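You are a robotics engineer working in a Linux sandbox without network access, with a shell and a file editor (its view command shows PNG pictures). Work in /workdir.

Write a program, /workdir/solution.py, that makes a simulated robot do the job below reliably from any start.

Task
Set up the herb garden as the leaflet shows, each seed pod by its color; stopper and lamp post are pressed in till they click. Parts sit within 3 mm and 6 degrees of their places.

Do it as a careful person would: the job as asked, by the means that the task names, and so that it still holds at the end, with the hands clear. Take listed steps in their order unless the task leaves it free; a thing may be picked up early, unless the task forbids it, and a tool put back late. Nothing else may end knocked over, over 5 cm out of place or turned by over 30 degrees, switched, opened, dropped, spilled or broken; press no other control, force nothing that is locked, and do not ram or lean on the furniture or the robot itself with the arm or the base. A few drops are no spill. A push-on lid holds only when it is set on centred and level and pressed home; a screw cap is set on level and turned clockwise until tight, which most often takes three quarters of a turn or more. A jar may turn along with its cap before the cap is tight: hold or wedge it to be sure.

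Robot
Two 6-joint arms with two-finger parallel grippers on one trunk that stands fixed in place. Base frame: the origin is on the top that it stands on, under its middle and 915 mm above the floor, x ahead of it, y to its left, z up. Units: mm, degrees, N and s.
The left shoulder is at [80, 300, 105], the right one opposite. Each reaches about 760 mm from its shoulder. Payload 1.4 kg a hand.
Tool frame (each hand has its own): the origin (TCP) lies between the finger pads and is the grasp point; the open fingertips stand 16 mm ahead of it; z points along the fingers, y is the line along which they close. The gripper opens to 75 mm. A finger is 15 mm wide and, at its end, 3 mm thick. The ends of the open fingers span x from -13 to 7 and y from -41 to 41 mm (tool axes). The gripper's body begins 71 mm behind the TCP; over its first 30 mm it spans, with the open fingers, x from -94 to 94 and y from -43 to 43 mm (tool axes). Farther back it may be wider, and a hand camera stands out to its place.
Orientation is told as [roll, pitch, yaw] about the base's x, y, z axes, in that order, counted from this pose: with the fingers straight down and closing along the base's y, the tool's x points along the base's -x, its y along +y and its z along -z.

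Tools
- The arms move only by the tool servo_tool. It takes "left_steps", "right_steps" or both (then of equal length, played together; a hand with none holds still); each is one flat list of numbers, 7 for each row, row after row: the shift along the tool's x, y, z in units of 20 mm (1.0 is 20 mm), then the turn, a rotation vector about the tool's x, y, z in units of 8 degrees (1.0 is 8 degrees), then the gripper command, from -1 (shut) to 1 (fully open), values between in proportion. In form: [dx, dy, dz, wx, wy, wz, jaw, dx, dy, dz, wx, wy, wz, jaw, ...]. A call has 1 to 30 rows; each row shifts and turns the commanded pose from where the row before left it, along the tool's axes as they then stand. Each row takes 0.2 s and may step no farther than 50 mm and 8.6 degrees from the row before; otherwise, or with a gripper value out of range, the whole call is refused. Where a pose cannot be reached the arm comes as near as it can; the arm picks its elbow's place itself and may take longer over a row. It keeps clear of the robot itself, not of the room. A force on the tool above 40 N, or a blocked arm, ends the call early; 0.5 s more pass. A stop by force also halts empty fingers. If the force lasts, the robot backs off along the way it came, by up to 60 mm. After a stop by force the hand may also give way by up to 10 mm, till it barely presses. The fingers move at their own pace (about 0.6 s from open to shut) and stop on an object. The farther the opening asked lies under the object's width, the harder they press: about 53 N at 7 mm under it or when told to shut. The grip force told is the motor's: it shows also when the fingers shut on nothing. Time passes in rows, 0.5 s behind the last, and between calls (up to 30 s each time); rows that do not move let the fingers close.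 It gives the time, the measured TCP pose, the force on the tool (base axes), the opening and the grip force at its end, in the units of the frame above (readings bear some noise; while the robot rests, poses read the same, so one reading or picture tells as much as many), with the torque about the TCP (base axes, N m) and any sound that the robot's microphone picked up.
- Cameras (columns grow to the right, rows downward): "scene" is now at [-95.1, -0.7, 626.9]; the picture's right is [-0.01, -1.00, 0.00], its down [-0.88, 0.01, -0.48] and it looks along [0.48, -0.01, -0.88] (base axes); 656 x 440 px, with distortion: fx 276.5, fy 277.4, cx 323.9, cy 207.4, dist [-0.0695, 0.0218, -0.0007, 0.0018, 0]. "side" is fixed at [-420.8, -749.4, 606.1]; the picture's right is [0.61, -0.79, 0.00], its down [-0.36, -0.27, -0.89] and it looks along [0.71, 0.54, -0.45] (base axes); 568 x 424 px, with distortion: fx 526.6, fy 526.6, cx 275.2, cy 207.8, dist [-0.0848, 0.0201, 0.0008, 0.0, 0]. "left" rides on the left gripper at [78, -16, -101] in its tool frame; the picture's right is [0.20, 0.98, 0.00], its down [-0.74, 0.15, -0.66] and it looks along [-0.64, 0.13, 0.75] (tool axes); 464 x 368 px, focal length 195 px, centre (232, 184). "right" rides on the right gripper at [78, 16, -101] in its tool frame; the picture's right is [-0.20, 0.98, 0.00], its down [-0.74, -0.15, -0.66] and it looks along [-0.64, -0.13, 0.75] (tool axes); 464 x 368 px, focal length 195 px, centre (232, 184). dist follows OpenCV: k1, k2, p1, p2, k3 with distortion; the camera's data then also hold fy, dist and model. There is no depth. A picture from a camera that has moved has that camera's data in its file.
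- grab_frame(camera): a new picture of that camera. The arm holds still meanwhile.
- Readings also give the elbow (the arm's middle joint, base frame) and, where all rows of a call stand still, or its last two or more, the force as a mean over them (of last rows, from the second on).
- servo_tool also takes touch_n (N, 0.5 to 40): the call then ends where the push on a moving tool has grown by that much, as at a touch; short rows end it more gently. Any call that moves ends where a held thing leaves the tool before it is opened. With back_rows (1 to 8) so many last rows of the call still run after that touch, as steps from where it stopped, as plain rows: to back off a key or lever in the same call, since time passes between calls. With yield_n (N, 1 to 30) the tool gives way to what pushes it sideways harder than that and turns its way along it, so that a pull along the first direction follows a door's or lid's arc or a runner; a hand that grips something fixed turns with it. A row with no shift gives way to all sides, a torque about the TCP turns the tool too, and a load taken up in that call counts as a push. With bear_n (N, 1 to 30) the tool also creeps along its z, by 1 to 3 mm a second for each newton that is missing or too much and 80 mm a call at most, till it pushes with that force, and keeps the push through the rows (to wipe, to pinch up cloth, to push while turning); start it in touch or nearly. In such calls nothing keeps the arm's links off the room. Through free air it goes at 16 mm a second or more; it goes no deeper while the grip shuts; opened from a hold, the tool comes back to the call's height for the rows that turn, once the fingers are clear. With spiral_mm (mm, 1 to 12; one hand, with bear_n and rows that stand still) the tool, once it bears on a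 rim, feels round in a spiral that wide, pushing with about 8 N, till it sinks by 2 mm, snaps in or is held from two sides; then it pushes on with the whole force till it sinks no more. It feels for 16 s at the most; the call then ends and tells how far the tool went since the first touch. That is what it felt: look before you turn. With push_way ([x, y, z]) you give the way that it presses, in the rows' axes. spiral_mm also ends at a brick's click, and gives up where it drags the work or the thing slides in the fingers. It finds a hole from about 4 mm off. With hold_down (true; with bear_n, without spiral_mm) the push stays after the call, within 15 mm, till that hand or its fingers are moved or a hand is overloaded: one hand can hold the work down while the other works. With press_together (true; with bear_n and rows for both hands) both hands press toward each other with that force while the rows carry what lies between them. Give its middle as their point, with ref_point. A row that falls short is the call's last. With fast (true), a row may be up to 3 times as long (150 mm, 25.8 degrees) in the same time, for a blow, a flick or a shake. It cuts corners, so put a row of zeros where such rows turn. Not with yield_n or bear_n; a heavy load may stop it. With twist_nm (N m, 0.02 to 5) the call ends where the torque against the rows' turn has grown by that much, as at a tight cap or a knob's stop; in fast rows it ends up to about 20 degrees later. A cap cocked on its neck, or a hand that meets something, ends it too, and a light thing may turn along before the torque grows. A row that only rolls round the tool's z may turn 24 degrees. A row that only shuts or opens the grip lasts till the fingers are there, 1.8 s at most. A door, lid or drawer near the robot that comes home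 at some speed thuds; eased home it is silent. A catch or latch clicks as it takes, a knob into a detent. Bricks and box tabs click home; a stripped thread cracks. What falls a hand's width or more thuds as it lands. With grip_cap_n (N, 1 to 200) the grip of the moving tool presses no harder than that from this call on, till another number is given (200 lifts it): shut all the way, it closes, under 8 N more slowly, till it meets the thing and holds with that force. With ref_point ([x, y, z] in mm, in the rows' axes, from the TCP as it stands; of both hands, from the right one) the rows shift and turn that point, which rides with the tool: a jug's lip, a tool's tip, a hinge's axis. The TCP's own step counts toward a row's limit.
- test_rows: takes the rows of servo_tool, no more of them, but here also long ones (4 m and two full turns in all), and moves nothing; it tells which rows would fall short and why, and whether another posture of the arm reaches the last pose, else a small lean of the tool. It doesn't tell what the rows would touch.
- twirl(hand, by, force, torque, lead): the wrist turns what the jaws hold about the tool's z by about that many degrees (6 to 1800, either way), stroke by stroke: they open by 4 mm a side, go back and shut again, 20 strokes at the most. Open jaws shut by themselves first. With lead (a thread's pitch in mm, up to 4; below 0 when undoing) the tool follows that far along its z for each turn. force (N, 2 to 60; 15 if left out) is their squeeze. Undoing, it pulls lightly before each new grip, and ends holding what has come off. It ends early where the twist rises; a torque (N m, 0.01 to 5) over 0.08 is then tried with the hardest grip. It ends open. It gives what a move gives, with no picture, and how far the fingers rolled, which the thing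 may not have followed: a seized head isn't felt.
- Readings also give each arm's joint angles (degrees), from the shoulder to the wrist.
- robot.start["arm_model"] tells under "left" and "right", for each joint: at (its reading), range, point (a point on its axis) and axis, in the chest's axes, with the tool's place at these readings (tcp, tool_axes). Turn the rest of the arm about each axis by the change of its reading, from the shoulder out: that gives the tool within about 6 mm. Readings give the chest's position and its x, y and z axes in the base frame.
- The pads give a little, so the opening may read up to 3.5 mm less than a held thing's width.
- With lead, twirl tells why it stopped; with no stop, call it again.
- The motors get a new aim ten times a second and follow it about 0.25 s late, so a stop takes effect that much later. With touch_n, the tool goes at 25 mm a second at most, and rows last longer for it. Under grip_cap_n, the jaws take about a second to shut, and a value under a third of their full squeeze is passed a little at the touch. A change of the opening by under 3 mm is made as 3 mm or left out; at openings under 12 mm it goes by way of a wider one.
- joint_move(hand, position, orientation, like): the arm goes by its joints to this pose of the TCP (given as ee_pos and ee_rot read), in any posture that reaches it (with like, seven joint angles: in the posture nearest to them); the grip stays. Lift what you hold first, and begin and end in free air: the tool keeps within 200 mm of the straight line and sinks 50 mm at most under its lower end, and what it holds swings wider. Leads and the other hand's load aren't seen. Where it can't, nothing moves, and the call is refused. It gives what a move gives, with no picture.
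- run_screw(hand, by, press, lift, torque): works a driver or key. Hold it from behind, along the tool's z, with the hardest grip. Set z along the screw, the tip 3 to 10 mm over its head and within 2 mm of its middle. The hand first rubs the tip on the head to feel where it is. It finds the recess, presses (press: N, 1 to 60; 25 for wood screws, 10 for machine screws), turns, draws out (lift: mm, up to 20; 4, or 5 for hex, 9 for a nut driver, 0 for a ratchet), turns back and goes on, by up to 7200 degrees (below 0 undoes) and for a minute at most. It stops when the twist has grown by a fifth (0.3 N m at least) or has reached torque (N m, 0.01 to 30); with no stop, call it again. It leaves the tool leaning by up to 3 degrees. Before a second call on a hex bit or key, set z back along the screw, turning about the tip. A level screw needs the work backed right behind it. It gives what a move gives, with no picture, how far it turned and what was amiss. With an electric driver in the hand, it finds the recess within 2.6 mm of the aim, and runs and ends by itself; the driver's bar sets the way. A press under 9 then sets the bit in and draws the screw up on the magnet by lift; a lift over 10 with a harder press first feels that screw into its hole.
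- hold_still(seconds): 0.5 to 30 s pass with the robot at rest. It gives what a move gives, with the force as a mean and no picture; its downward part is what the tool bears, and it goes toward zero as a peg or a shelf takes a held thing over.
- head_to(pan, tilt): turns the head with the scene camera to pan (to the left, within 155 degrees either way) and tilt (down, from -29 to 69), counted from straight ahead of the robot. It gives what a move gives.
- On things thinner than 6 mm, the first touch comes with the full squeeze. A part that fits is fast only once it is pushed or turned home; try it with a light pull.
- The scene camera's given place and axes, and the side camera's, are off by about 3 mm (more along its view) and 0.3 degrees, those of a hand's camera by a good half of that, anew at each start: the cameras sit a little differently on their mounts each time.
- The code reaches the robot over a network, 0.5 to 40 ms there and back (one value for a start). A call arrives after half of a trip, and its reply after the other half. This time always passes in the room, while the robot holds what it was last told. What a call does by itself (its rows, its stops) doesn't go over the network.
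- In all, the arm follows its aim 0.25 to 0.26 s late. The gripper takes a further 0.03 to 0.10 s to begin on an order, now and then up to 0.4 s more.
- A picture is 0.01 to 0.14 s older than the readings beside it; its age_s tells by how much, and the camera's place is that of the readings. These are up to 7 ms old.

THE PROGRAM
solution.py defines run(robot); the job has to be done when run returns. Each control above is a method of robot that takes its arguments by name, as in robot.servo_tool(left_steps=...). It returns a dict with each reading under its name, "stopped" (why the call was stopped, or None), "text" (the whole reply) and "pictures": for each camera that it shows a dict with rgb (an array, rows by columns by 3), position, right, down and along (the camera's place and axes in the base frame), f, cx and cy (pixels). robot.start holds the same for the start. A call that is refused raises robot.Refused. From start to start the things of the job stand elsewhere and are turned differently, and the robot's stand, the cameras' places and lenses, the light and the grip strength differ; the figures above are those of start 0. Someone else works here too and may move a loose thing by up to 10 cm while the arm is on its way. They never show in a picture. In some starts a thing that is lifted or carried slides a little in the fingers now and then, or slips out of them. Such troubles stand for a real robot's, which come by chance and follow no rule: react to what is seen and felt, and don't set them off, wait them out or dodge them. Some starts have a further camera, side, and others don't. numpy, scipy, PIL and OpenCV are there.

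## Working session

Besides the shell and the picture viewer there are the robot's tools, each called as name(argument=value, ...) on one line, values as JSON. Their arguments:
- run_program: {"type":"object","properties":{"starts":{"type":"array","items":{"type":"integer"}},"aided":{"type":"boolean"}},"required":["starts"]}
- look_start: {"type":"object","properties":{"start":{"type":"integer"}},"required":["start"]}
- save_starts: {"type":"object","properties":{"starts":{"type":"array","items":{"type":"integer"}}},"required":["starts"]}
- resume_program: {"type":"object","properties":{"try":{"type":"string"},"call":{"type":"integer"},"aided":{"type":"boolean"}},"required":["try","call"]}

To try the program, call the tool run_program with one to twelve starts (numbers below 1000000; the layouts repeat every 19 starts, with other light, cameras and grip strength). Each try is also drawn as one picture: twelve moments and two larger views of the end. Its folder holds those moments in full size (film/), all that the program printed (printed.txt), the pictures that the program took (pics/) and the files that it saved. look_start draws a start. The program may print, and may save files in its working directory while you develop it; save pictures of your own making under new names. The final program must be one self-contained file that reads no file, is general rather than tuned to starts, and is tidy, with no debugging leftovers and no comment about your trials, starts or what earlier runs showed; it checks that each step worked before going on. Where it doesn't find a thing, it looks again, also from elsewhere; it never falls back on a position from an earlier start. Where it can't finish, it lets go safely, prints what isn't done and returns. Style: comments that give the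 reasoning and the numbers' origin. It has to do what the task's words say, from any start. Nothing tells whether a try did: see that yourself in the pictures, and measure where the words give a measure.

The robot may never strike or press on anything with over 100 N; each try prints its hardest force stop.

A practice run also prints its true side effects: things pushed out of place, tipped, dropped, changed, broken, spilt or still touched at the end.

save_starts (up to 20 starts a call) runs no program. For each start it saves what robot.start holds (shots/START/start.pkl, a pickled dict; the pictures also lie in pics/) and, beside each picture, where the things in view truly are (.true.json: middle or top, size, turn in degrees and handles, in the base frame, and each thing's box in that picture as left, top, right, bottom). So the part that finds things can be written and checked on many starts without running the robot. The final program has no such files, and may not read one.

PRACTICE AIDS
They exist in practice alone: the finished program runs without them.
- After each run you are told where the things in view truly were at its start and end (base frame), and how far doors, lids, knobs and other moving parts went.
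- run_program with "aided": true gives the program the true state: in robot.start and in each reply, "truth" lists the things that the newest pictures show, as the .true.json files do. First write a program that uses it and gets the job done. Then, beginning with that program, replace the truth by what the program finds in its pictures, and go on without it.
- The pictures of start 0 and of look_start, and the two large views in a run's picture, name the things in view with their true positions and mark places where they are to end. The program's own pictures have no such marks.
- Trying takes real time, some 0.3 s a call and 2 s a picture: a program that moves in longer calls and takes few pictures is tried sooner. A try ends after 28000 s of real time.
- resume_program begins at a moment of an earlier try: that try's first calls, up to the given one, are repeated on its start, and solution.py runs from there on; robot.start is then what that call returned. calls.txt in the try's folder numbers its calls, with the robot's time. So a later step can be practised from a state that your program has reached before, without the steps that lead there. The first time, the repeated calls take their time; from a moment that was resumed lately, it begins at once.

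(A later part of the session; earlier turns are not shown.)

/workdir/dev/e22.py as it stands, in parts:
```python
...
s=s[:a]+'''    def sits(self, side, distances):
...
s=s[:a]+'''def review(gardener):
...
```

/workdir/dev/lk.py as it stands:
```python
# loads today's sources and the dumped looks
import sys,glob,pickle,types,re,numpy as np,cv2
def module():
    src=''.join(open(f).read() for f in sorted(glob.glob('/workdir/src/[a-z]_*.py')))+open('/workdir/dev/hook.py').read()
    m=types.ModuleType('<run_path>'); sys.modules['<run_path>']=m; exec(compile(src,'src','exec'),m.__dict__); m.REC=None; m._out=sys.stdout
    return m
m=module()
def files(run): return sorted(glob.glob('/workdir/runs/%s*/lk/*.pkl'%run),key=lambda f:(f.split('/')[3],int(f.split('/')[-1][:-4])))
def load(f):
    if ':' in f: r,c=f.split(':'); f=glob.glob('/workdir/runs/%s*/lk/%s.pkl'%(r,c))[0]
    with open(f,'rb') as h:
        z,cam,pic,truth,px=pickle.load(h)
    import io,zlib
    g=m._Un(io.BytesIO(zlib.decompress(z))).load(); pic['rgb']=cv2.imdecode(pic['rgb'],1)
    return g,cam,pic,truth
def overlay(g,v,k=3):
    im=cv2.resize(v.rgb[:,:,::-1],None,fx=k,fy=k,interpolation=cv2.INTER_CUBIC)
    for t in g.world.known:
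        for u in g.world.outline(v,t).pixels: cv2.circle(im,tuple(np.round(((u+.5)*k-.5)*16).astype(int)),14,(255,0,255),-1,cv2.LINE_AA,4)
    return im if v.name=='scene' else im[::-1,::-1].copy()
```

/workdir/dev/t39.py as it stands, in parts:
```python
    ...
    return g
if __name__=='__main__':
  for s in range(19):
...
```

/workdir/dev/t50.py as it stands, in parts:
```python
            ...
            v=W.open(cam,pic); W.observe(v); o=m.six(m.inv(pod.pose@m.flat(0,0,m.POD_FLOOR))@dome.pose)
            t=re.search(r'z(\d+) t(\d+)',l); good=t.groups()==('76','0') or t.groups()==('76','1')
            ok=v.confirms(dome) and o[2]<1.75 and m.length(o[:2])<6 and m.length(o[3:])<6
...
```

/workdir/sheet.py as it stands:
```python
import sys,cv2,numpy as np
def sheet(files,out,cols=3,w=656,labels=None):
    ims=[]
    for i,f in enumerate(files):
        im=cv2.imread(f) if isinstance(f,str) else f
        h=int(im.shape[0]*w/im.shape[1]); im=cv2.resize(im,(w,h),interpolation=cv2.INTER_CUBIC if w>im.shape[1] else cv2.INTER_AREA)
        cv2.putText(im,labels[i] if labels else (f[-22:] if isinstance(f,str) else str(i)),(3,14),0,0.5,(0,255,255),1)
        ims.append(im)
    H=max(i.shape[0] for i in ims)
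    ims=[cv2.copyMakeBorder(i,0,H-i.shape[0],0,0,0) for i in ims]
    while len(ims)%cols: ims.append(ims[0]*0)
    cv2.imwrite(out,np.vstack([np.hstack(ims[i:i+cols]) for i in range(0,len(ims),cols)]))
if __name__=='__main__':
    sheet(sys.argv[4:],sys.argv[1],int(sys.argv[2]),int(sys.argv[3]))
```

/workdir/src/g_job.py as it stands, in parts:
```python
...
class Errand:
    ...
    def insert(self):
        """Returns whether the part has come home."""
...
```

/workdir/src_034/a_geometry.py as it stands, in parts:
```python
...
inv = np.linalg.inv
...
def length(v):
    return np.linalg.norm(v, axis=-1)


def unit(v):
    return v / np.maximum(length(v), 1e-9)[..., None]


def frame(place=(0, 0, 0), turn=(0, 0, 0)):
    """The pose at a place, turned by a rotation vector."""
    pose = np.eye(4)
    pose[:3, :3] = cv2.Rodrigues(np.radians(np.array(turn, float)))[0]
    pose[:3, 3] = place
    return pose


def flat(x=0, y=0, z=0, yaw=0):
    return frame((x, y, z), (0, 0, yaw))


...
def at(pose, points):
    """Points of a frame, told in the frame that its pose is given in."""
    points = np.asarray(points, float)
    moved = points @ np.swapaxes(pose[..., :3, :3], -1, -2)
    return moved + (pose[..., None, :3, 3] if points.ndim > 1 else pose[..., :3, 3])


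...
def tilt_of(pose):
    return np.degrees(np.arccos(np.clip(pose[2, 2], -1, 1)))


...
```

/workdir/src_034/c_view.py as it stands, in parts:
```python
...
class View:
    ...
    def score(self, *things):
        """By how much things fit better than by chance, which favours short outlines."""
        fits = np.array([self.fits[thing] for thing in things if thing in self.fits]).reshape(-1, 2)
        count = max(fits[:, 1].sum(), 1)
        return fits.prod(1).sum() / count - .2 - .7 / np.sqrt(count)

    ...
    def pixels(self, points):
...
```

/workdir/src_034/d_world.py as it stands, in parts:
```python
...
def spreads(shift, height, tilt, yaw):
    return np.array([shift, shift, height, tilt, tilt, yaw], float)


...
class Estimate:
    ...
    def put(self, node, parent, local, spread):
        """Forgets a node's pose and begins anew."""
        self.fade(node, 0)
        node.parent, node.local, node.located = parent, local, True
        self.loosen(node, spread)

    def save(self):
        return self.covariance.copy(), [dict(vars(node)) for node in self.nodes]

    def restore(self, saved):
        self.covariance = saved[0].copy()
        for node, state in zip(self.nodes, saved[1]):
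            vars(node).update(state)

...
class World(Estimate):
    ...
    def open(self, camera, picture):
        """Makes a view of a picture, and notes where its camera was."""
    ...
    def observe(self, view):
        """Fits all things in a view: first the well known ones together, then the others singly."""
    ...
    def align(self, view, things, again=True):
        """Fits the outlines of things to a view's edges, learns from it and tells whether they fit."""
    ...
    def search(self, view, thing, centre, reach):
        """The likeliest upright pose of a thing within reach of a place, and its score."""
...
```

```bash
cd /workdir; for s in 112 113 116; do echo "=== $s"; grep -n -E "^==|provoke|hangs|released|UNSEEN|ASKEW|TROUBLE" runs/037_start$s/out.txt | sed -n '/== dome/,/== post/p' | cut -c1-170; done
```

```text
=== 112
384:== dome purple pod
399:   provoke [1.3 3.5]
408:   hangs [ 3.6  3.2  8.3  0.1 -0.   0. ] [4.7 8.1 2.7] TRUE [331.0, 94.0] z85 t1 y53
411:   released [ 0.7 -0.3  1.7  0.4  0.3 -0. ] [-1.  -1.2 -3.3] TRUE [332.0, 89.0] z73 t23 y47 sc0.18
413:== dome blue pod
428:   provoke [-3.1  1.6]
437:   hangs [-0.4  4.6  7.9  0.2  0.  -0. ] [4.3 4.4 1.6] TRUE [340.0, 1.0] z85 t0 y68
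441:   released [-1.8  3.7  4.4 16.8  4.7 -0.7] [-5.1 -5.  -3.7] TRUE [344.0, 0.0] z75 t23 y63 sc0.27
445:   released [ 0.1  0.7  2.6  1.6  3.4 -0. ] [4.9 4.6 2.7] TRUE [344.0, 0.0] z75 t23 y63 sc0.30
450:   released [-5.3  1.5  5.8  9.2 20.3 -1.7] [5.1 2.9 2.5] TRUE [344.0, 0.0] z75 t23 y63 sc0.32
451:!! TROUBLE it does not sit right
464:!! TROUBLE it has to be stood upright first
491:   hangs [-0.3  0.1  8.6  0.1  0.  -0. ] [ 0.9 -0.1 -0.5] TRUE [344.0, -1.0] z86 t0 y123
494:   released [-0.2  0.3 -0.6 -0.3 -0.3 -0. ] [-4.9 -5.1 -3.7] TRUE [344.0, 0.0] z76 t0 y122 sc0.36
496:== dome green pod
519:   hangs [-0.7 -0.1  8.1  0.1 -0.   0. ] [-2.1 -3.5 -1.9] TRUE [273.0, 106.0] z85 t0 y98
522:   released [ 0.3 -0.7 -0.8  0.5  0.4 -0. ] [-4.  -7.8 -4.4] TRUE [274.0, 106.0] z76 t0 y98 sc0.31
524:== dome red pod
539:   provoke [-2.8 -0. ]
548:   hangs [-0.1  3.3  8.8  0.1  0.2 -0. ] [2.4 3.2 2.1] TRUE [279.0, 35.0] z86 t0 y98
552:   released [-0.1  0.8  5.6 -9.3 42.4  3.6] [-3.2 -4.2 -3.3] TRUE [290.0, 39.0] z73 t47 y92 sc0.36
556:   released [ 1.1 -0.   6.   3.6  2.3 -0.1] [3.  4.3 2.6] TRUE [290.0, 39.0] z73 t47 y92 sc0.19
561:   released [  0.6   0.7   5.5 -11.4  41.3   4.3] [-0.4  0.9 -2.7] TRUE [290.0, 39.0] z73 t47 y92 sc0.41
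562:!! TROUBLE it does not sit right
576:!! TROUBLE it has to be stood upright first
603:   hangs [-0.3 -1.4  9.3  0.1 -0.2  0. ] [2.2 2.6 1.8] TRUE [284.0, 35.0] z87 t1 y186
606:   hangs [ 0.2 -0.6  9.2 -0.   0.   0. ] [1.4 0.8 0.9] TRUE [283.0, 36.0] z87 t1 y186
609:   released [ 0.1  0.1 -0.4  0.2  0.  -0. ] [-3.7 -5.2 -3.3] TRUE [283.0, 36.0] z76 t0 y186 sc0.41
611:== dome yellow pod
632:   hangs [ 0.5 -0.5  9.6 -0.3 -0.2 -0. ] [1.  0.1 2.3] TRUE [293.0, -32.0] z86 t1 y98
635:   released [ 0.3  0.3 -0.2  0.2  0.1 -0. ] [-3.2 -3.6 -2.8] TRUE [293.0, -32.0] z76 t0 y98 sc0.34
638:== review purple pod
643:   released [ 0.5  4.7  3.8 20.1 -1.8  0.3] [-0.3  1.6 -3.2] TRUE [332.0, 89.0] z73 t23 y47 sc0.23
648:   released [ 0.4  4.7  3.2 26.8  4.3 -1. ] [-0.3  1.6 -3.2] TRUE [332.0, 89.0] z73 t23 y47 sc0.34
652:   released [-0.1 -0.4  1.7  0.7 -0.5  0. ] [-0.3  1.6 -3.2] TRUE [332.0, 89.0] z73 t23 y47 sc0.15
653:== review blue pod
657:   released [ 0.2  0.3 -1.  -0.5  0.3  0. ] [-0.3  1.6 -3.2] TRUE [344.0, 0.0] z76 t0 y122 sc0.28
658:== review green pod
662:   released [ 0.3 -0.3 -0.4 -0.  -0.1 -0. ] [-0.3  1.6 -3.2] TRUE [274.0, 106.0] z76 t0 y98 sc0.38
663:== review red pod
667:   released [ 0.4  0.3 -1.3 -0.3  0.7  0. ] [-0.3  1.6 -3.2] TRUE [283.0, 36.0] z76 t0 y186 sc0.42
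668:== review yellow pod
672:   released [ 0.4  0.3 -1.3 -0.7  0.5  0. ] [-0.3  1.6 -3.2] TRUE [293.0, -32.0] z76 t0 y98 sc0.24
673:== post tank
=== 113
394:== dome purple pod
416:   hangs [-0.7 -0.4  7.5 -0.   0.3  0. ] [-3.7 -5.5 -2.2] TRUE [296.0, 87.0] z85 t0 y66
419:   released [-0.2 -0.4 -1.2  0.1 -0.2  0. ] [-4.8 -8.  -4. ] TRUE [295.0, 88.0] z76 t0 y66 sc0.35
421:== dome blue pod
442:   hangs [-1.2 -0.4  9.9 -0.1  0.2  0. ] [-2.4 -2.9 -0.8] TRUE [303.0, -4.0] z87 t0 y66
451:   hangs [-1.  -0.   7.2  0.   0.1 -0. ] [-1.7 -2.  -2.6] TRUE [303.0, -3.0] z84 t0 y66
454:   hangs [-0.7 -0.1  7.7  0.   0.  -0. ] [-1.7 -2.2 -2.6] TRUE [303.0, -3.0] z85 t0 y66
457:   released [-0.2 -0.5 -0.9  0.  -0.2  0. ] [-3.7 -4.5 -3.1] TRUE [304.0, -3.0] z76 t0 y66 sc0.34
459:== dome green pod
474:   provoke [2.9 1.6]
483:   hangs [ 0.5 -3.4  8.9  0.1  0.2 -0. ] [2.3 5.  1.5] TRUE [240.0, 108.0] z86 t0 y96
486:   released [ 0.1  0.5  1.  -0.7 -1.  -0. ] [-3.2 -7.4 -3.5] TRUE [237.0, 107.0] z74 t22 y91 sc0.27
488:== dome red pod
503:   provoke [2.9 2.2]
512:   hangs [ 1.4 -2.4  7.6  0.3  0.2 -0. ] [1.9 3.5 2.3] TRUE [246.0, 38.0] z85 t0 y96
515:   released [-0.4 -0.1 -1.   0.4  0.1 -0. ] [-3.1 -5.4 -3.1] TRUE [243.0, 37.0] z76 t0 y96 sc0.37
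517:== dome yellow pod
540:   hangs [-0.6  0.7 10.  -0.   0.1  0. ] [1.3 1.4 2. ] TRUE [248.0, -33.0] z87 t1 y96
543:   hangs [-0.4  0.6  7.3 -0.1  0.1  0. ] [ 0.  -0.6  2.3] TRUE [249.0, -33.0] z85 t1 y96
546:   released [ 0.4 -0.1 -0.5  0.3  0.2 -0. ] [-1.9 -3.9 -3.4] TRUE [250.0, -32.0] z76 t0 y97 sc0.37
549:== review purple pod
553:   released [-0.6 -0.5 -0.9  0.2  0.3 -0. ] [ 0.3  1.4 -2.2] TRUE [295.0, 88.0] z76 t0 y66 sc0.36
554:== review blue pod
558:   released [-0.1 -0.6 -0.6 -0.4 -0.2 -0. ] [ 0.3  1.4 -2.2] TRUE [304.0, -3.0] z76 t0 y66 sc0.39
559:== review green pod
563:   released [ 1.3 -2.2  1.4  1.3 -0.8  0. ] [ 0.3  1.4 -2.2] TRUE [237.0, 107.0] z74 t22 y91 sc0.34
564:== review red pod
568:   released [-0.3 -0.2 -0.9 -0.1  0.2  0. ] [ 0.3  1.4 -2.2] TRUE [244.0, 37.0] z76 t0 y96 sc0.42
569:== review yellow pod
573:   released [ 0.   0.1 -1.4 -0.3  0.9  0. ] [ 0.3  1.4 -2.2] TRUE [250.0, -32.0] z76 t0 y97 sc0.24
574:== post tank
=== 116
408:== dome purple pod
423:   provoke [-0.4 -2.9]
432:   hangs [-2.5 -2.1 11.  -0.2 -0.2 -0. ] [0.9 1.1 1. ] TRUE [305.0, 76.0] z88 t1 y62
435:   released [ 0.2  0.3  1.7 -0.8 -0.9 -0. ] [-4.9 -6.8 -4.1] TRUE [305.0, 80.0] z74 t19 y65 sc0.32
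437:== dome blue pod
461:   hangs [-0.6  0.7 10.1 -0.1 -0.8 -0. ] [1.6 1.8 2.2] TRUE [304.0, -12.0] z88 t4 y62
464:   hangs [-0.4 -0.1  7.8 -0.2 -0.5 -0. ] [-3.3 -4.3 -2.5] TRUE [305.0, -12.0] z86 t3 y62
467:   released [ 0.1  0.1 -0.6 -0.1 -0.3 -0. ] [-4.  -4.7 -3.1] TRUE [308.0, -10.0] z76 t0 y62 sc0.37
469:== dome green pod
484:   provoke [ 1.7 -1.6]
493:   hangs [-1.1 -1.   8.9  0.1 -0.2  0. ] [-2.7 -5.2 -2.5] TRUE [249.0, 102.0] z86 t0 y92
496:   released [-1.1 -1.2  0.2  0.4  0.2 -0. ] [-3.7 -7.3 -3.9] TRUE [249.0, 103.0] z76 t0 y94 sc0.27
498:== dome red pod
513:   provoke [ 2.2 -2.5]
522:   hangs [-3.4 -1.2  9.  -0.1 -0.  -0. ] [-0.7 -1.3  0.6] TRUE [252.0, 28.0] z87 t1 y107
526:   released [-2.3 -1.6  9.3 -0.4 -1.1 -0. ] [-2.8 -5.5 -3.3] TRUE [250.0, 40.0] z73 t43 y110 sc0.23
531:   released [  4.4  -0.4   2.7 -25.  -15.2  -3.4] [2.6 3.9 2.6] TRUE [250.0, 40.0] z73 t43 y110 sc0.17
535:   released [ 0.9  1.9  5.4 -1.  -0.9 -0. ] [-3.6 -3.7 -3.4] TRUE [250.0, 40.0] z73 t43 y110 sc0.18
536:!! TROUBLE it does not sit right
549:!! TROUBLE it has to be stood upright first
577:   hangs [-0.8  0.4  7.8  0.1  0.2 -0. ] [-1.1 -0.   1.7] TRUE [250.0, 31.0] z86 t0 y206
580:   hangs [-0.7  0.6  7.5  0.3  0.2 -0. ] [-0.8 -1.5 -1.2] TRUE [249.0, 31.0] z86 t1 y205
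583:   released [-0.5  0.4 -0.7 -0.2 -0.5 -0. ] [-2.8 -5.4 -3. ] TRUE [250.0, 34.0] z76 t0 y209 sc0.36
585:== dome yellow pod
606:   provoke [1.  2.8]
615:   hangs [ 3.  -0.5  9.9 -0.1  0.1  0. ] [0.6 0.8 1. ] TRUE [252.0, -34.0] z87 t1 y85
618:   released [ 0.1  0.5 -0.4  0.3  0.1 -0. ] [-0.8 -1.5 -2.9] TRUE [253.0, -36.0] z76 t0 y84 sc0.36
621:== review purple pod
625:   released [-0.3 -0.1  2.6 -1.7  1.3  0. ] [-0.2  1.9 -3.3] TRUE [305.0, 80.0] z74 t19 y65 sc0.37
629:   released [ 0.5 -0.   1.7 -0.7  0.6  0. ] [-0.2  1.9 -3.3] TRUE [305.0, 80.0] z74 t19 y65 sc0.30
630:== review blue pod
634:   released [ 0.3 -0.  -0.9 -0.8  1.1  0. ] [-0.2  1.9 -3.3] TRUE [308.0, -10.0] z76 t0 y62 sc0.27
635:== review green pod
639:   released [ 0.4 -0.9  0.1 -0.1  0.1  0. ] [-0.2  1.9 -3.3] TRUE [249.0, 103.0] z76 t0 y94 sc0.37
640:== review red pod
644:   released [-0.5  0.7 -0.9 -0.5 -0.7 -0. ] [-0.2  1.9 -3.3] TRUE [250.0, 34.0] z76 t0 y209 sc0.33
645:== review yellow pod
649:   released [ 0.4  0.3 -2.   0.1  0.7 -0. ] [-0.2  1.9 -3.3] TRUE [253.0, -36.0] z76 t0 y84 sc0.19
650:== post tank
```

```bash
cd /workdir; grep -n -E "^==|provoke|hangs|released|UNSEEN|ASKEW|TROUBLE|in hand|width|spot" runs/037_start115/out.txt | sed -n '/== dome/,$p' | cut -c1-170 | head -80; cat dev/crop.py
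```

```text
385:== dome purple pod
392:   width 28.6
394:   in hand [-0.2  0.3 -0.1  0.1 -0.1  0.1]
400:   provoke [-3.2 -2.3]
409:   hangs [-5.3  0.3  8.9  0.  -0.2  0. ] [-5.  -7.7 -3.4] TRUE [312.0, 88.0] z86 t1 y62
412:   released [ 2.8  1.1  3.9 -1.2  0.1  0. ] [-5.2 -7.2 -4.2] TRUE [322.0, 97.0] z73 t43 y56 sc0.21
416:   released [ 2.9  1.3  4.2 -0.   2.4  0. ] [5.3 6.2 3.1] TRUE [322.0, 97.0] z73 t43 y56 sc0.13
420:   UNSEEN [ 0.  0.  0.  0. -0.  0.] [ 0.4 -0.4 -3.3] TRUE [322.0, 97.0] z73 t43 y56 sc-0.02
421:!! TROUBLE it does not sit right
429:   width 28.3
431:   in hand [-1.2 -1.3 -1.9 -0.3  0.2  0.1]
434:!! TROUBLE it has to be stood upright first
443:   spot dome 0.31 [ 332.4 -263.9    0.     0.     0.     0. ]
446:   spot dome 0.57 [ 362.1 -239.2    0.     0.     0.     0. ]
453:   spot dome 0.40 [ 364.6 -238.3    0.     0.     0.     0. ]
464:   spot dome 0.34 [ 362.5 -236.7    0.     0.     0.     0. ]
468:   spot dome 0.38 [ 365.  -238.3    0.     0.     0.     0. ]
472:   spot dome 0.39 [ 361.6 -238.4    0.     0.     0.     0. ]
479:   spot dome 0.32 [ 453.  -437.4    9.     0.     0.     0. ]
480:!! TROUBLE the dome cannot be found
488:   width 28.6
490:   in hand [ 0.6  0.1  0.9  0.  -0.   0.1]
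510:   hangs [-0.5  0.5  9.5 -0.1 -0.2 -0. ] [-2.2 -3.  -2.6] TRUE [315.0, 91.0] z87 t1 y65
513:   released [-0.6 -0.2 -1.3 -0.  -0.3 -0. ] [-5.5 -7.8 -4.6] TRUE [315.0, 91.0] z76 t0 y65 sc0.39
515:== dome blue pod
522:   width 28.6
524:   in hand [ 0.7 -0.3  0.1 -0.3 -0.3 -0. ]
530:   provoke [ 2.5 -0.5]
539:   hangs [-0.8 -3.2  7.5  0.   0.  -0. ] [3.9 4.5 1.9] TRUE [328.0, 1.0] z85 t1 y80
542:   released [ 0.   0.1 -0.4 -0.  -0.2 -0. ] [-4.7 -4.6 -3.5] TRUE [325.0, 3.0] z76 t0 y80 sc0.32
544:== dome green pod
551:   width 28.6
553:   in hand [ 0.6 -0.2 -0.1 -0.3 -0.3 -0.2]
568:   hangs [-1.4  0.5  8.4  0.1  0.  -0. ] [-0.4 -0.7 -1.1] TRUE [257.0, 110.0] z85 t0 y95
571:   hangs [-0.9  0.1  8.8  0.2 -0.   0. ] [-4.2 -7.2 -2.7] TRUE [257.0, 110.0] z86 t0 y95
575:   hangs [-1.1  0.4  6.   0.   0.2 -0. ] [3.6 7.6 2.7] TRUE [257.0, 110.0] z83 t0 y95
578:   hangs [-1.3  0.3  5.7  0.1  0.4 -0. ] [-2.1 -3.2 -1.8] TRUE [257.0, 110.0] z83 t0 y95
581:   hangs [-0.8  0.9  6.1  0.2  0.2 -0. ] [ 0.1  1.  -1. ] TRUE [257.0, 110.0] z83 t0 y95
584:   hangs [-0.7  0.8  6.2  0.2  0.2 -0. ] [-1.5 -2.2 -2.4] TRUE [257.0, 110.0] z83 t0 y95
587:   hangs [-0.7  0.6  6.5  0.2  0.2 -0. ] [ 0.7  2.4 -0.4] TRUE [257.0, 111.0] z84 t0 y95
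600:   hangs [-0.6  0.9  8.6  0.2  0.2 -0. ] [3.8 7.5 2.3] TRUE [257.0, 110.0] z86 t1 y95
603:   hangs [-0.6  0.7  2.4  0.3  0.3 -0. ] [2.5 5.6 1.9] TRUE [257.0, 110.0] z79 t0 y95
611:   hangs [-0.8  0.4 10.   0.  -0.2  0. ] [-0.1  0.6  1.9] TRUE [257.0, 110.0] z87 t1 y95
614:   released [-0.3  0.1 -0.6 -0.1 -0.4 -0. ] [-4.6 -7.1 -3.8] TRUE [258.0, 112.0] z76 t0 y96 sc0.28
616:== dome red pod
623:   width 28.4
625:   in hand [-0.1  0.3  0.4 -0.3 -0.2 -0.7]
631:   provoke [0.6 1.9]
640:   hangs [ 0.6  0.3  7.1  0.1  0.2 -0. ] [0.6 1.6 1.1] TRUE [264.0, 42.0] z85 t1 y95
643:   released [-0.5  0.2 -1.3  0.5  0.1 -0. ] [-3.5 -5.3 -3.4] TRUE [264.0, 42.0] z76 t0 y95 sc0.43
645:== dome yellow pod
647:   spot dome -0.01 [ 439.2 -134.5    0.     0.     0.     0. ]
650:   spot dome 0.64 [ 361.6 -239.7    0.     0.     0.     0. ]
657:   spot dome 0.34 [ 452.1 -438.7    9.     0.     0.     0. ]
661:   spot dome 0.55 [ 362.  -239.6    0.     0.     0.     0. ]
668:   spot dome 0.33 [ 453.  -438.2    9.     0.     0.     0. ]
672:   spot dome 0.54 [ 361.9 -236.8    0.     0.     0.     0. ]
679:   spot dome 0.52 [ 363.9 -238.1    0.     0.     0.     0. ]
686:!! TROUBLE the dome cannot be found
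692:   spot dome 0.31 [ 367.7 -210.1    0.     0.     0.     0. ]
695:   spot dome 0.64 [ 361.5 -239.6    0.     0.     0.     0. ]
702:   spot dome 0.36 [ 334.2 -263.8    0.     0.     0.     0. ]
706:   spot dome 0.31 [ 452.4 -162.7    0.     0.     0.     0. ]
710:   spot dome 0.37 [ 334.9 -264.1    0.     0.     0.     0. ]
714:   spot dome 0.39 [454.4  -4.6   0.    0.    0.    0. ]
718:   spot dome 0.36 [ 453.2 -441.     9.     0.     0.     0. ]
719:!! TROUBLE the dome cannot be found
722:   spot dome 0.21 [ 451. -172.    0.    0.    0.    0.]
725:   spot dome 0.63 [ 362.1 -239.6    0.     0.     0.     0. ]
735:   spot dome 0.30 [ 452.8 -149.9    0.     0.     0.     0. ]
739:   spot dome 0.40 [ 361.8 -236.7    0.     0.     0.     0. ]
743:   spot dome 0.36 [ 328.3 -261.1    0.     0.     0.     0. ]
747:   spot dome 0.45 [ 453.8 -136.9    0.     0.     0.     0. ]
751:   spot dome 0.35 [ 453.3 -439.3    9.     0.     0.     0. ]
752:!! TROUBLE the dome cannot be found
755:   spot dome 0.26 [ 365.1 -265.6    0.     0.     0.     0. ]
758:   spot dome 0.64 [ 361.7 -239.3    0.     0.     0.     0. ]
768:   spot dome 0.46 [ 362.8 -237.7    0.     0.     0.     0. ]
772:   spot dome 0.51 [ 362.2 -239.3    0.     0.     0.     0. ]
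779:   spot dome 0.37 [ 361.7 -237.4    0.     0.     0.     0. ]
import sys,cv2,glob,os,pickle,numpy as np
sys.path[:0]=['/workdir']
from sheet import sheet
# crop.py RUN cols width x0,y0,x1,y1(in 0..1) calls...
if os.path.exists('/workdir/v/a.png'): os.remove('/workdir/v/a.png')
b=[float(v) for v in sys.argv[4].split(',')];ims=[];L=[];run=sys.argv[1]
for c in sys.argv[5:]:
    if ':' in c: run,c=c.split(':')
    d='/workdir/runs/'+run; d=d if os.path.isdir(d) else glob.glob(d+'*')[0]
    c=min((int(f[:-4]) for f in os.listdir(d+'/lk')),key=lambda n:abs(n-int(c)-.1));L.append(str(c))
    z,cam,p,truth,px=pickle.load(open('%s/lk/%d.pkl'%(d,c),'rb'))
    im=cv2.resize(cv2.imdecode(p['rgb'],1)[:,:,::-1],None,fx=4,fy=4,interpolation=cv2.INTER_CUBIC)
    for u in px: cv2.circle(im,tuple(np.round(((u+.5)*4-.5)*16).astype(int)),16,(255,0,255),-1,cv2.LINE_AA,4)
    if cam!='scene': im=im[::-1,::-1]
    H,W=im.shape[:2];ims.append(im[int(b[1]*H):int(b[3]*H),int(b[0]*W):int(b[2]*W)].copy())
sheet(ims,'/workdir/v/a.png',int(sys.argv[2]),int(sys.argv[3]),L)
```

```bash
cd /workdir; grep -n -B1 -E "released" runs/037_start112/out.txt | grep look | tail -22 | cut -c1-80; grep -n -B1 -E "released" runs/037_start113/out.txt | grep look | tail -10 | cut -c1-80;  grep -n -B1 -E "released" runs/037_start116/out.txt | grep look | tail -14 | cut -c1-80; nproc; free -g | head -2; df -h /workdir | tail -1
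```

```text
308-   look 227 right  | all 0.63
345-   look 256 right  | all 0.66
381-   look 282 right  | all 0.63
410-   look 305 right  | all 0.62
440-   look 328 right  | all 0.63
444-   look 330 right  | all 0.59
449-   look 332 right  | all 0.59
493-   look 374 right  | all 0.62
521-   look 398 right  | all 0.60
551-   look 423 right  | all 0.61
555-   look 425 right  | all 0.55
560-   look 427 right  | all 0.58
608-   look 474 right  | all 0.62
634-   look 497 right  | all 0.61
642-   look 500 left  | all 0.57
647-   look 502 left hood 0.25 | all 0.60
651-   look 504 left hood 0.09 dome 0.23 | all 0.53
656-   look 506 left hood 0.13 | all 0.55
661-   look 508 left  | all 0.57
666-   look 510 left hood 0.02 | all 0.57
671-   look 512 left hood 0.19 | all 0.60
793-   look 595 right  | all 0.50
456-   look 339 right  | all 0.63
485-   look 363 right  | all 0.61
514-   look 388 right  | all 0.65
545-   look 415 right  | all 0.60
552-   look 418 left  | all 0.58
557-   look 420 left  | all 0.64
562-   look 422 left  | all 0.63
567-   look 424 left dome 0.19 | all 0.61
572-   look 426 left  | all 0.65
688-   look 505 right post 0.20 | all 0.50
466-   look 341 right  | all 0.65
495-   look 365 right  | all 0.62
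525-   look 390 right  | all 0.64
530-   look 392 right  | all 0.56
534-   look 394 right  | all 0.64
582-   look 441 right  | all 0.65
617-   look 471 right  | all 0.63
624-   look 474 left  | all 0.56
628-   look 476 left  | all 0.61
633-   look 478 left  | all 0.57
638-   look 480 left  | all 0.58
643-   look 482 left  | all 0.58
648-   look 484 left  | all 0.61
753-   look 558 right  | all 0.48
2
               total        used        free      shared  buff/cache   available
Mem:               3           0           3           0           0           3
/dev/vda        252G  8.1G   74G  10% /
```

```bash
cd /workdir; cat > dev/dcrop.py <<'E'
# dcrop.py colour RUN:CALL ... : raw crops round a pod's dome
from lk import *
sys.path.insert(0,'/workdir')
from sheet import sheet
import os
if os.path.exists('/workdir/v/a.png'): os.remove('/workdir/v/a.png')
ims=[];L=[]
for a in sys.argv[1:]:
    if ':' not in a: col=a; continue
    g,cam,pic,truth=load(a); W=g.world; v=W.open(cam,pic); W.observe(v)
    c=v.pixels(m.at(m.inv(v.camera.pose)@W[col+' pod'].pose,(0,0,52.))); d=m.length(v.camera.place-W[col+' pod'].place-(0,0,52))
    h=int(32*195/d); M=np.array([[-1,0,c[0]+h],[0,-1,c[1]+h]],float); k=360/(2*h)
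    M[:,:2]/=k
    ims.append(cv2.warpAffine(v.rgb,M,(360,360),flags=cv2.INTER_CUBIC|cv2.WARP_INVERSE_MAP)); L.append(a[4:]+' d%d'%d)
sheet(ims,'/workdir/v/a.png',4,360,L)
E
cd dev; python dcrop.py purple 037_start112:305 037_start112:500 037_start112:502 037_start112:504 green 037_start113:363 037_start113:422 purple 037_start116:474 037_start116:476 red 037_start112:423 037_start112:425 037_start112:474 037_start112:510 && ls -la ../v/a.png
```

```text
      weigh dome -0.03 -> 0.22
      weigh dome 0.20 -> 0.40
      weigh dome 0.16 -> 0.38
-rw-r--r-- 1 agent agent 1635867 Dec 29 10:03 ../v/a.png
```

View /workdir/v/a.png

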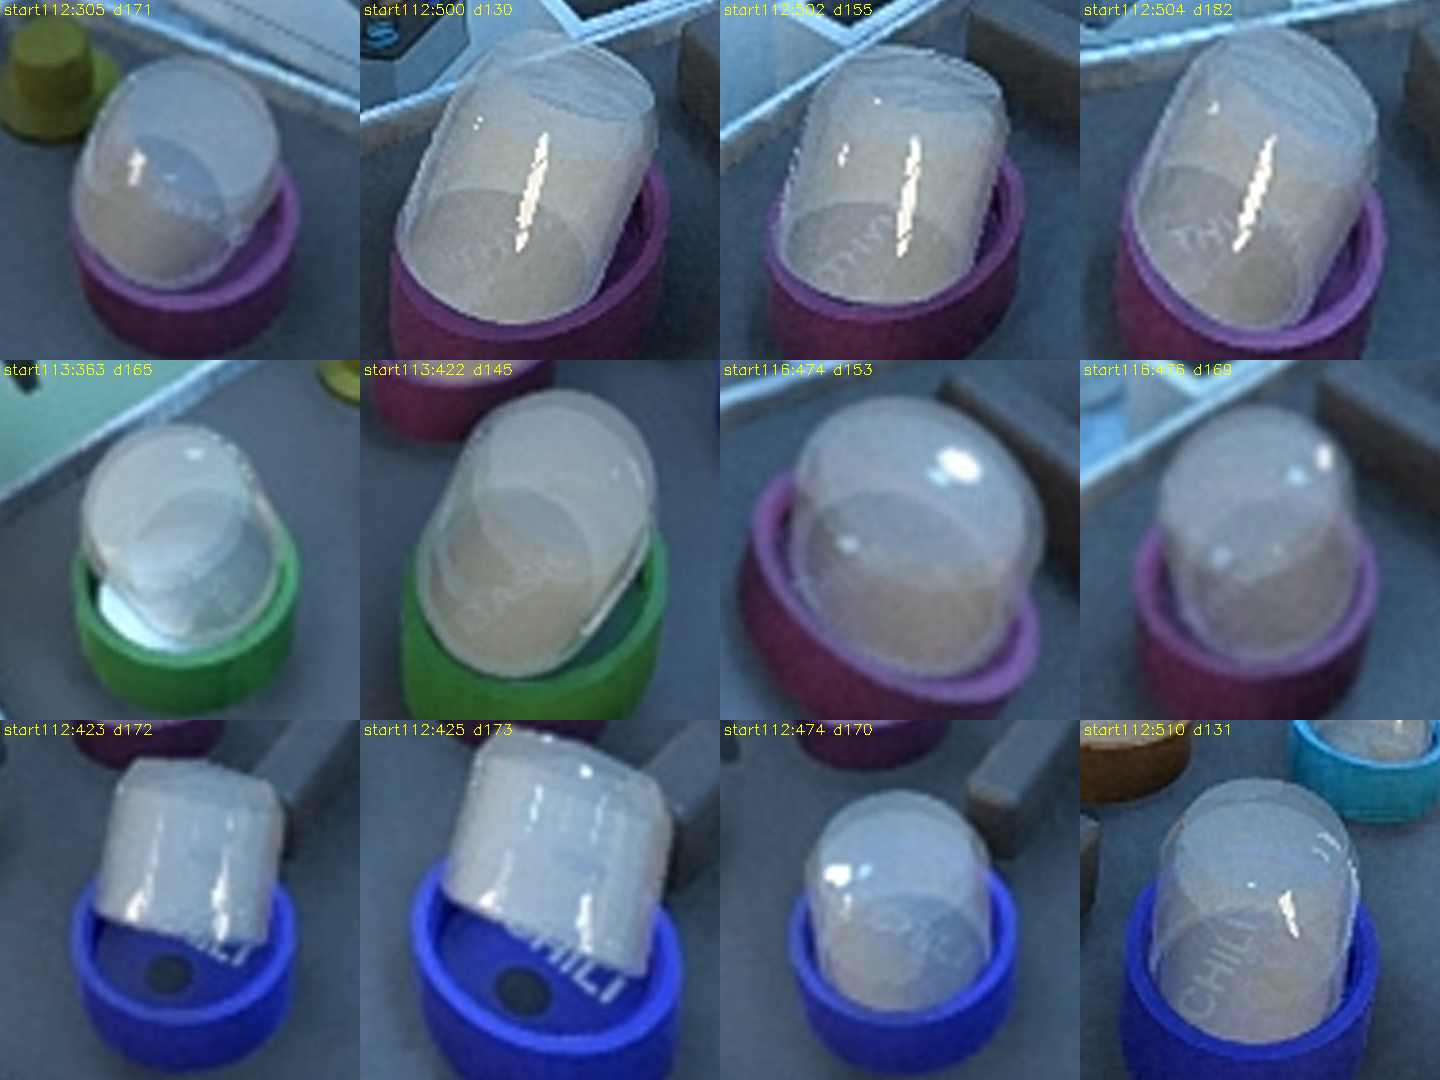

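```bash
cd /workdir/dev; cat > t51.py <<'E'
# seated against leaning hypotheses for every view of a released dome
from lk import *
import time
np.set_printoptions(precision=1,suppress=True,linewidth=200)
m.note=lambda *a:None
def cases(runs):
  for d in sorted(sum((glob.glob('/workdir/runs/%s*'%r) for r in runs),[])):
    L=open(d+'/out.txt').read().split('\n'); part=None
    for i,l in enumerate(L):
        w=l.split()
        if not w: continue
        if w[0]=='==': part,col=w[1],w[2]
        if w[0]=='look': n=w[1]
        if w[0] in('released','UNSEEN') and part in('dome','review'):
            t=re.search(r'z(\d+) t(\d+)',l)
            if t: yield d,n,col,int(t[1]),int(t[2]),l
if __name__=='__main__':
  R=[]
  for d,n,col,z,t,l in cases(sys.argv[2:]):
    good=z==76 and t<2
    if sys.argv[1]=='bad' and good: continue
    g,cam,pic,truth=load(d+'/lk/%s.pkl'%n); W=g.world; pod=W[col+' pod']
    dome=[t for t in W.things if t.name=='dome' and t.parent is pod][0]
    dome.slack=None; W.put(dome,pod,m.flat(0,0,m.POD_FLOOR),m.spreads(.5,.3,.3,0)); dome.located=False
    v=W.open(cam,pic); W.observe(v); b=W.save(); out=[]; t0=time.process_time()
    for tilt,zz,sh in ((0,-.5,0),(22,2.6,4),(45,6,1)):
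        for a in range(0,360,30) if tilt else [0]:
            W.restore(b); v.fits.pop(dome,0)
            W.put(dome,pod,m.flat(0,0,m.POD_FLOOR,a)@m.frame((-sh,0,zz),(0,tilt,0)),m.spreads(1,.7,4,0) if tilt else m.spreads(.7,.5,.5,0))
            W.align(v,[dome]); loc=dome.local; ax=loc[:3,2]; u=m.unit(ax[:2])
            out.append((v.score(dome),tilt,a,m.tilt_of(loc),loc[2,3]-m.POD_FLOOR,loc[:2,3]@u,v.fits.get(dome,(0,0))[1]))
    best=max(out[1:]); R.append((good,out[0][0],best[0]))
    print(d[-8:],n,cam,'z%d t%d'%(z,t),'seat %.2f lean %.2f'%(out[0][0],best[0]),'diff %.2f'%(out[0][0]-best[0]),'tilt %.0f z %.1f along %.1f n %.0f'%best[3:],'cpu %.1f'%(time.process_time()-t0),flush=True)
E
python t51.py bad 037
```

```text
start111 319 right z74 t22 seat 0.24 lean 0.38 diff -0.14 tilt 23 z 2.4 along -4.3 n 33 cpu 0.6
start111 321 right z74 t22 seat 0.27 lean 0.41 diff -0.14 tilt 21 z 3.1 along -4.7 n 44 cpu 0.9
start111 368 right z73 t22 seat 0.04 lean 0.27 diff -0.22 tilt 22 z 2.9 along -4.6 n 31 cpu 0.7
start111 370 right z73 t22 seat -0.04 lean 0.25 diff -0.29 tilt 23 z 2.6 along -4.1 n 46 cpu 0.7
start111 372 right z73 t22 seat 0.17 lean 0.41 diff -0.24 tilt 23 z 3.1 along -4.7 n 29 cpu 0.6
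start111 486 left z74 t22 seat 0.16 lean 0.42 diff -0.26 tilt 25 z 2.8 along -4.7 n 47 cpu 0.8
start111 488 left z74 t22 seat 0.27 lean 0.46 diff -0.19 tilt 24 z 2.5 along -4.3 n 47 cpu 0.7
start111 490 left z74 t22 seat 0.27 lean 0.39 diff -0.12 tilt 22 z 2.4 along -3.8 n 44 cpu 0.6
start112 305 right z73 t23 seat 0.18 lean 0.33 diff -0.15 tilt 23 z 3.5 along -5.2 n 30 cpu 0.6
start112 328 right z75 t23 seat 0.15 lean 0.34 diff -0.19 tilt 19 z 3.1 along -4.4 n 31 cpu 0.7
start112 330 right z75 t23 seat 0.30 lean 0.42 diff -0.12 tilt 22 z 3.4 along -4.9 n 46 cpu 1.0
start112 332 right z75 t23 seat 0.14 lean 0.33 diff -0.20 tilt 27 z 3.2 along -5.3 n 39 cpu 0.7
start112 423 right z73 t47 seat 0.01 lean 0.41 diff -0.39 tilt 47 z 5.9 along -0.8 n 37 cpu 0.6
start112 425 right z73 t47 seat -0.00 lean 0.41 diff -0.41 tilt 47 z 5.9 along -0.9 n 43 cpu 0.6
start112 427 right z73 t47 seat 0.01 lean 0.42 diff -0.41 tilt 46 z 5.5 along -0.0 n 38 cpu 0.5
start112 500 left z73 t23 seat -0.02 lean 0.31 diff -0.33 tilt 24 z 3.2 along -4.9 n 45 cpu 0.6
start112 502 left z73 t23 seat 0.16 lean 0.42 diff -0.26 tilt 25 z 2.9 along -4.6 n 46 cpu 0.5
start112 504 left z73 t23 seat 0.16 lean 0.35 diff -0.19 tilt 23 z 2.8 along -4.5 n 40 cpu 0.5
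start113 363 right z74 t22 seat 0.22 lean 0.29 diff -0.08 tilt 15 z 1.9 along -2.3 n 39 cpu 0.4
start113 422 left z74 t22 seat 0.34 lean 0.44 diff -0.10 tilt 20 z 3.4 along -4.3 n 41 cpu 0.7
start114 305 right z74 t22 seat 0.09 lean 0.31 diff -0.22 tilt 25 z 3.5 along -5.0 n 35 cpu 0.5
start114 307 right z74 t22 seat 0.01 lean 0.27 diff -0.26 tilt 23 z 3.4 along -4.6 n 44 cpu 0.6
start114 309 right z74 t22 seat 0.06 lean 0.40 diff -0.33 tilt 23 z 6.7 along -3.5 n 41 cpu 0.4
start114 398 right z73 t23 seat 0.03 lean 0.32 diff -0.30 tilt 24 z 3.7 along -5.1 n 38 cpu 0.5
start114 400 right z73 t23 seat 0.27 lean 0.39 diff -0.11 tilt 26 z 3.6 along -5.3 n 47 cpu 0.7
start114 402 right z73 t23 seat 0.03 lean 0.26 diff -0.23 tilt 26 z 3.0 along -5.5 n 34 cpu 0.5
start114 521 right z72 t58 seat 0.03 lean 0.27 diff -0.24 tilt 43 z 6.2 along -0.8 n 37 cpu 0.6
start114 532 left z72 t58 seat -0.08 lean 0.30 diff -0.38 tilt 58 z 5.8 along -3.3 n 44 cpu 0.8
start114 534 left z72 t58 seat 0.04 lean 0.30 diff -0.26 tilt 55 z 8.3 along -3.5 n 48 cpu 0.8
start115 307 right z73 t43 seat 0.01 lean 0.32 diff -0.31 tilt 47 z 5.4 along -1.5 n 36 cpu 0.6
start115 309 right z73 t43 seat -0.14 lean 0.33 diff -0.47 tilt 44 z 5.7 along -0.9 n 43 cpu 0.7
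start115 311 right z73 t43 seat -0.02 lean 0.21 diff -0.22 tilt 42 z 6.5 along -1.0 n 36 cpu 0.4
start116 316 right z74 t19 seat 0.27 lean 0.36 diff -0.09 tilt 22 z 2.7 along -3.8 n 37 cpu 0.4
start116 390 right z73 t43 seat -0.10 lean 0.23 diff -0.33 tilt 47 z 6.1 along -1.9 n 37 cpu 0.5
start116 392 right z73 t43 seat -0.06 lean 0.31 diff -0.37 tilt 46 z 5.9 along -1.6 n 41 cpu 0.5
start116 394 right z73 t43 seat -0.08 lean 0.29 diff -0.37 tilt 16 z 3.6 along -2.8 n 28 cpu 0.5
start116 474 left z74 t19 seat 0.37 lean 0.41 diff -0.04 tilt 19 z 3.0 along -3.7 n 32 cpu 0.6
start116 476 left z74 t19 seat 0.30 lean 0.33 diff -0.03 tilt 17 z 2.8 along -3.7 n 31 cpu 0.5
_start45 303 right z74 t23 seat 0.09 lean 0.33 diff -0.25 tilt 22 z 3.5 along -4.4 n 37 cpu 0.7
_start45 305 right z74 t23 seat -0.05 lean 0.33 diff -0.38 tilt 20 z 3.4 along -4.7 n 39 cpu 0.8
_start45 307 right z74 t23 seat 0.24 lean 0.39 diff -0.15 tilt 19 z 3.2 along -4.7 n 29 cpu 0.5
_start45 421 right z73 t23 seat 0.29 lean 0.47 diff -0.19 tilt 23 z 3.5 along -5.1 n 36 cpu 0.6
_start45 423 right z73 t23 seat 0.21 lean 0.41 diff -0.19 tilt 24 z 3.0 along -5.0 n 43 cpu 0.7
_start45 425 right z73 t23 seat 0.28 lean 0.39 diff -0.11 tilt 17 z 3.6 along -5.0 n 35 cpu 0.5
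```

```bash
cd /workdir/dev; python t51.py all 037 035 > /tmp/t51.txt; grep -E "z76 t[01] " /tmp/t51.txt | awk '{print $11, $0}' | sort -n | cut -d' ' -f2- | head -40; grep -cE "z76 t[01] " /tmp/t51.txt; grep -vE "z76 t[01] " /tmp/t51.txt | awk '{print $11, $0}' | sort -n | cut -d' ' -f2- | tail -12
```

```text
start101 430 right z76 t0 seat 0.17 lean 0.30 diff -0.13 tilt 18 z 1.7 along -5.6 n 34 cpu 0.5
5_start3 477 right z76 t0 seat 0.11 lean 0.23 diff -0.12 tilt 44 z 6.2 along -1.1 n 37 cpu 0.6
start100 405 right z76 t0 seat 0.16 lean 0.26 diff -0.10 tilt 23 z 1.8 along -4.3 n 38 cpu 0.5
start110 445 left z76 t0 seat 0.27 lean 0.37 diff -0.10 tilt 27 z 1.9 along -5.7 n 46 cpu 0.9
start116 484 left z76 t0 seat 0.12 lean 0.22 diff -0.10 tilt 42 z 7.6 along -2.3 n 44 cpu 0.8
_start20 476 left z76 t0 seat 0.16 lean 0.25 diff -0.09 tilt 41 z 7.8 along -2.1 n 44 cpu 0.8
5_start3 511 right z76 t0 seat 0.15 lean 0.22 diff -0.07 tilt 20 z 2.2 along -6.0 n 36 cpu 0.5
start101 542 right z76 t0 seat 0.23 lean 0.30 diff -0.07 tilt 25 z 2.1 along -5.9 n 31 cpu 0.7
start103 421 right z76 t0 seat 0.32 lean 0.38 diff -0.07 tilt 21 z -0.4 along -4.5 n 42 cpu 0.9
start107 422 right z76 t0 seat 0.26 lean 0.33 diff -0.07 tilt 20 z 1.8 along -5.9 n 44 cpu 0.7
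5_start3 474 right z76 t0 seat 0.31 lean 0.37 diff -0.06 tilt 16 z 2.1 along -5.4 n 48 cpu 0.9
5_start3 508 right z76 t0 seat 0.19 lean 0.25 diff -0.06 tilt 46 z 9.3 along -1.9 n 43 cpu 0.6
start100 443 right z76 t0 seat 0.14 lean 0.20 diff -0.06 tilt 22 z 2.4 along -4.0 n 39 cpu 0.4
start107 462 right z76 t0 seat 0.29 lean 0.35 diff -0.06 tilt 23 z 2.3 along -3.9 n 34 cpu 0.7
start109 516 left z76 t0 seat 0.30 lean 0.36 diff -0.06 tilt 25 z 0.9 along -5.7 n 37 cpu 0.7
start109 522 left z76 t0 seat 0.23 lean 0.28 diff -0.06 tilt 19 z 0.6 along -5.2 n 43 cpu 0.9
start110 336 right z76 t0 seat 0.30 lean 0.36 diff -0.06 tilt 22 z 1.6 along -5.5 n 37 cpu 0.6
start110 449 left z76 t0 seat 0.31 lean 0.38 diff -0.06 tilt 25 z 0.5 along -4.5 n 40 cpu 1.0
start113 426 left z76 t0 seat 0.22 lean 0.29 diff -0.06 tilt 43 z 8.8 along -1.4 n 44 cpu 0.7
_start44 399 right z76 t0 seat 0.36 lean 0.40 diff -0.05 tilt 23 z 2.2 along -3.4 n 28 cpu 0.8
start103 381 right z76 t0 seat 0.34 lean 0.39 diff -0.05 tilt 17 z 2.1 along -5.4 n 38 cpu 0.7
start104 483 right z76 t0 seat 0.33 lean 0.38 diff -0.05 tilt 22 z 2.6 along -4.2 n 27 cpu 0.7
start107 539 right z76 t0 seat 0.30 lean 0.35 diff -0.05 tilt 20 z 1.6 along -6.1 n 32 cpu 0.5
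start112 497 right z76 t0 seat 0.34 lean 0.38 diff -0.05 tilt 20 z 2.4 along -5.0 n 32 cpu 0.6
start114 471 right z76 t0 seat 0.29 lean 0.34 diff -0.05 tilt 27 z 1.2 along -4.6 n 38 cpu 0.6
_start20 474 left z76 t0 seat 0.39 lean 0.43 diff -0.04 tilt 23 z 1.2 along -4.0 n 47 cpu 0.8
_start45 510 left z76 t0 seat 0.29 lean 0.33 diff -0.04 tilt 39 z 8.6 along -1.1 n 44 cpu 1.0
start100 331 right z76 t0 seat 0.34 lean 0.38 diff -0.04 tilt 23 z 1.4 along -5.5 n 38 cpu 0.5
start100 402 right z76 t0 seat 0.20 lean 0.24 diff -0.04 tilt 19 z 2.1 along -3.1 n 50 cpu 0.8
start100 440 right z76 t0 seat 0.24 lean 0.29 diff -0.04 tilt 29 z 1.2 along -5.4 n 42 cpu 0.7
start101 424 right z76 t0 seat 0.29 lean 0.32 diff -0.04 tilt 20 z 1.9 along -6.0 n 38 cpu 0.6
start101 427 right z76 t0 seat 0.34 lean 0.38 diff -0.04 tilt 16 z 0.9 along -4.3 n 39 cpu 0.7
start101 459 right z76 t0 seat 0.31 lean 0.35 diff -0.04 tilt 22 z 2.6 along -4.8 n 33 cpu 0.6
start101 536 right z76 t0 seat 0.32 lean 0.36 diff -0.04 tilt 24 z 2.2 along -5.8 n 36 cpu 0.7
start104 443 right z76 t0 seat 0.27 lean 0.31 diff -0.04 tilt 19 z 2.1 along -5.3 n 48 cpu 0.8
start104 480 right z76 t0 seat 0.35 lean 0.38 diff -0.04 tilt 18 z 1.8 along -2.2 n 33 cpu 0.8
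start105 327 right z76 t0 seat 0.34 lean 0.38 diff -0.04 tilt 15 z 1.7 along -5.1 n 39 cpu 0.7
start105 333 right z76 t0 seat 0.37 lean 0.41 diff -0.04 tilt 17 z 1.3 along -4.8 n 42 cpu 0.8
start107 383 right z76 t0 seat 0.32 lean 0.36 diff -0.04 tilt 18 z 1.7 along -5.5 n 42 cpu 0.7
start107 456 right z76 t0 seat 0.32 lean 0.35 diff -0.04 tilt 23 z 2.4 along -4.4 n 33 cpu 0.7
199
start112 305 right z73 t23 seat 0.18 lean 0.33 diff -0.15 tilt 23 z 3.5 along -5.2 n 30 cpu 0.8
start111 319 right z74 t22 seat 0.24 lean 0.38 diff -0.14 tilt 23 z 2.4 along -4.3 n 33 cpu 0.6
start111 321 right z74 t22 seat 0.27 lean 0.41 diff -0.14 tilt 21 z 3.1 along -4.7 n 44 cpu 0.9
start111 490 left z74 t22 seat 0.27 lean 0.39 diff -0.12 tilt 22 z 2.4 along -3.8 n 44 cpu 0.8
start112 330 right z75 t23 seat 0.30 lean 0.42 diff -0.12 tilt 22 z 3.4 along -4.9 n 46 cpu 1.1
_start45 425 right z73 t23 seat 0.28 lean 0.39 diff -0.11 tilt 17 z 3.6 along -5.0 n 35 cpu 0.5
start114 400 right z73 t23 seat 0.27 lean 0.39 diff -0.11 tilt 26 z 3.6 along -5.3 n 47 cpu 0.8
start113 422 left z74 t22 seat 0.34 lean 0.44 diff -0.10 tilt 20 z 3.4 along -4.3 n 41 cpu 0.8
start116 316 right z74 t19 seat 0.27 lean 0.36 diff -0.09 tilt 22 z 2.7 along -3.8 n 37 cpu 0.6
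start113 363 right z74 t22 seat 0.22 lean 0.29 diff -0.08 tilt 15 z 1.9 along -2.3 n 39 cpu 0.6
start116 474 left z74 t19 seat 0.37 lean 0.41 diff -0.04 tilt 19 z 3.0 along -3.7 n 32 cpu 0.7
start116 476 left z74 t19 seat 0.30 lean 0.33 diff -0.03 tilt 17 z 2.8 along -3.7 n 31 cpu 0.5
```

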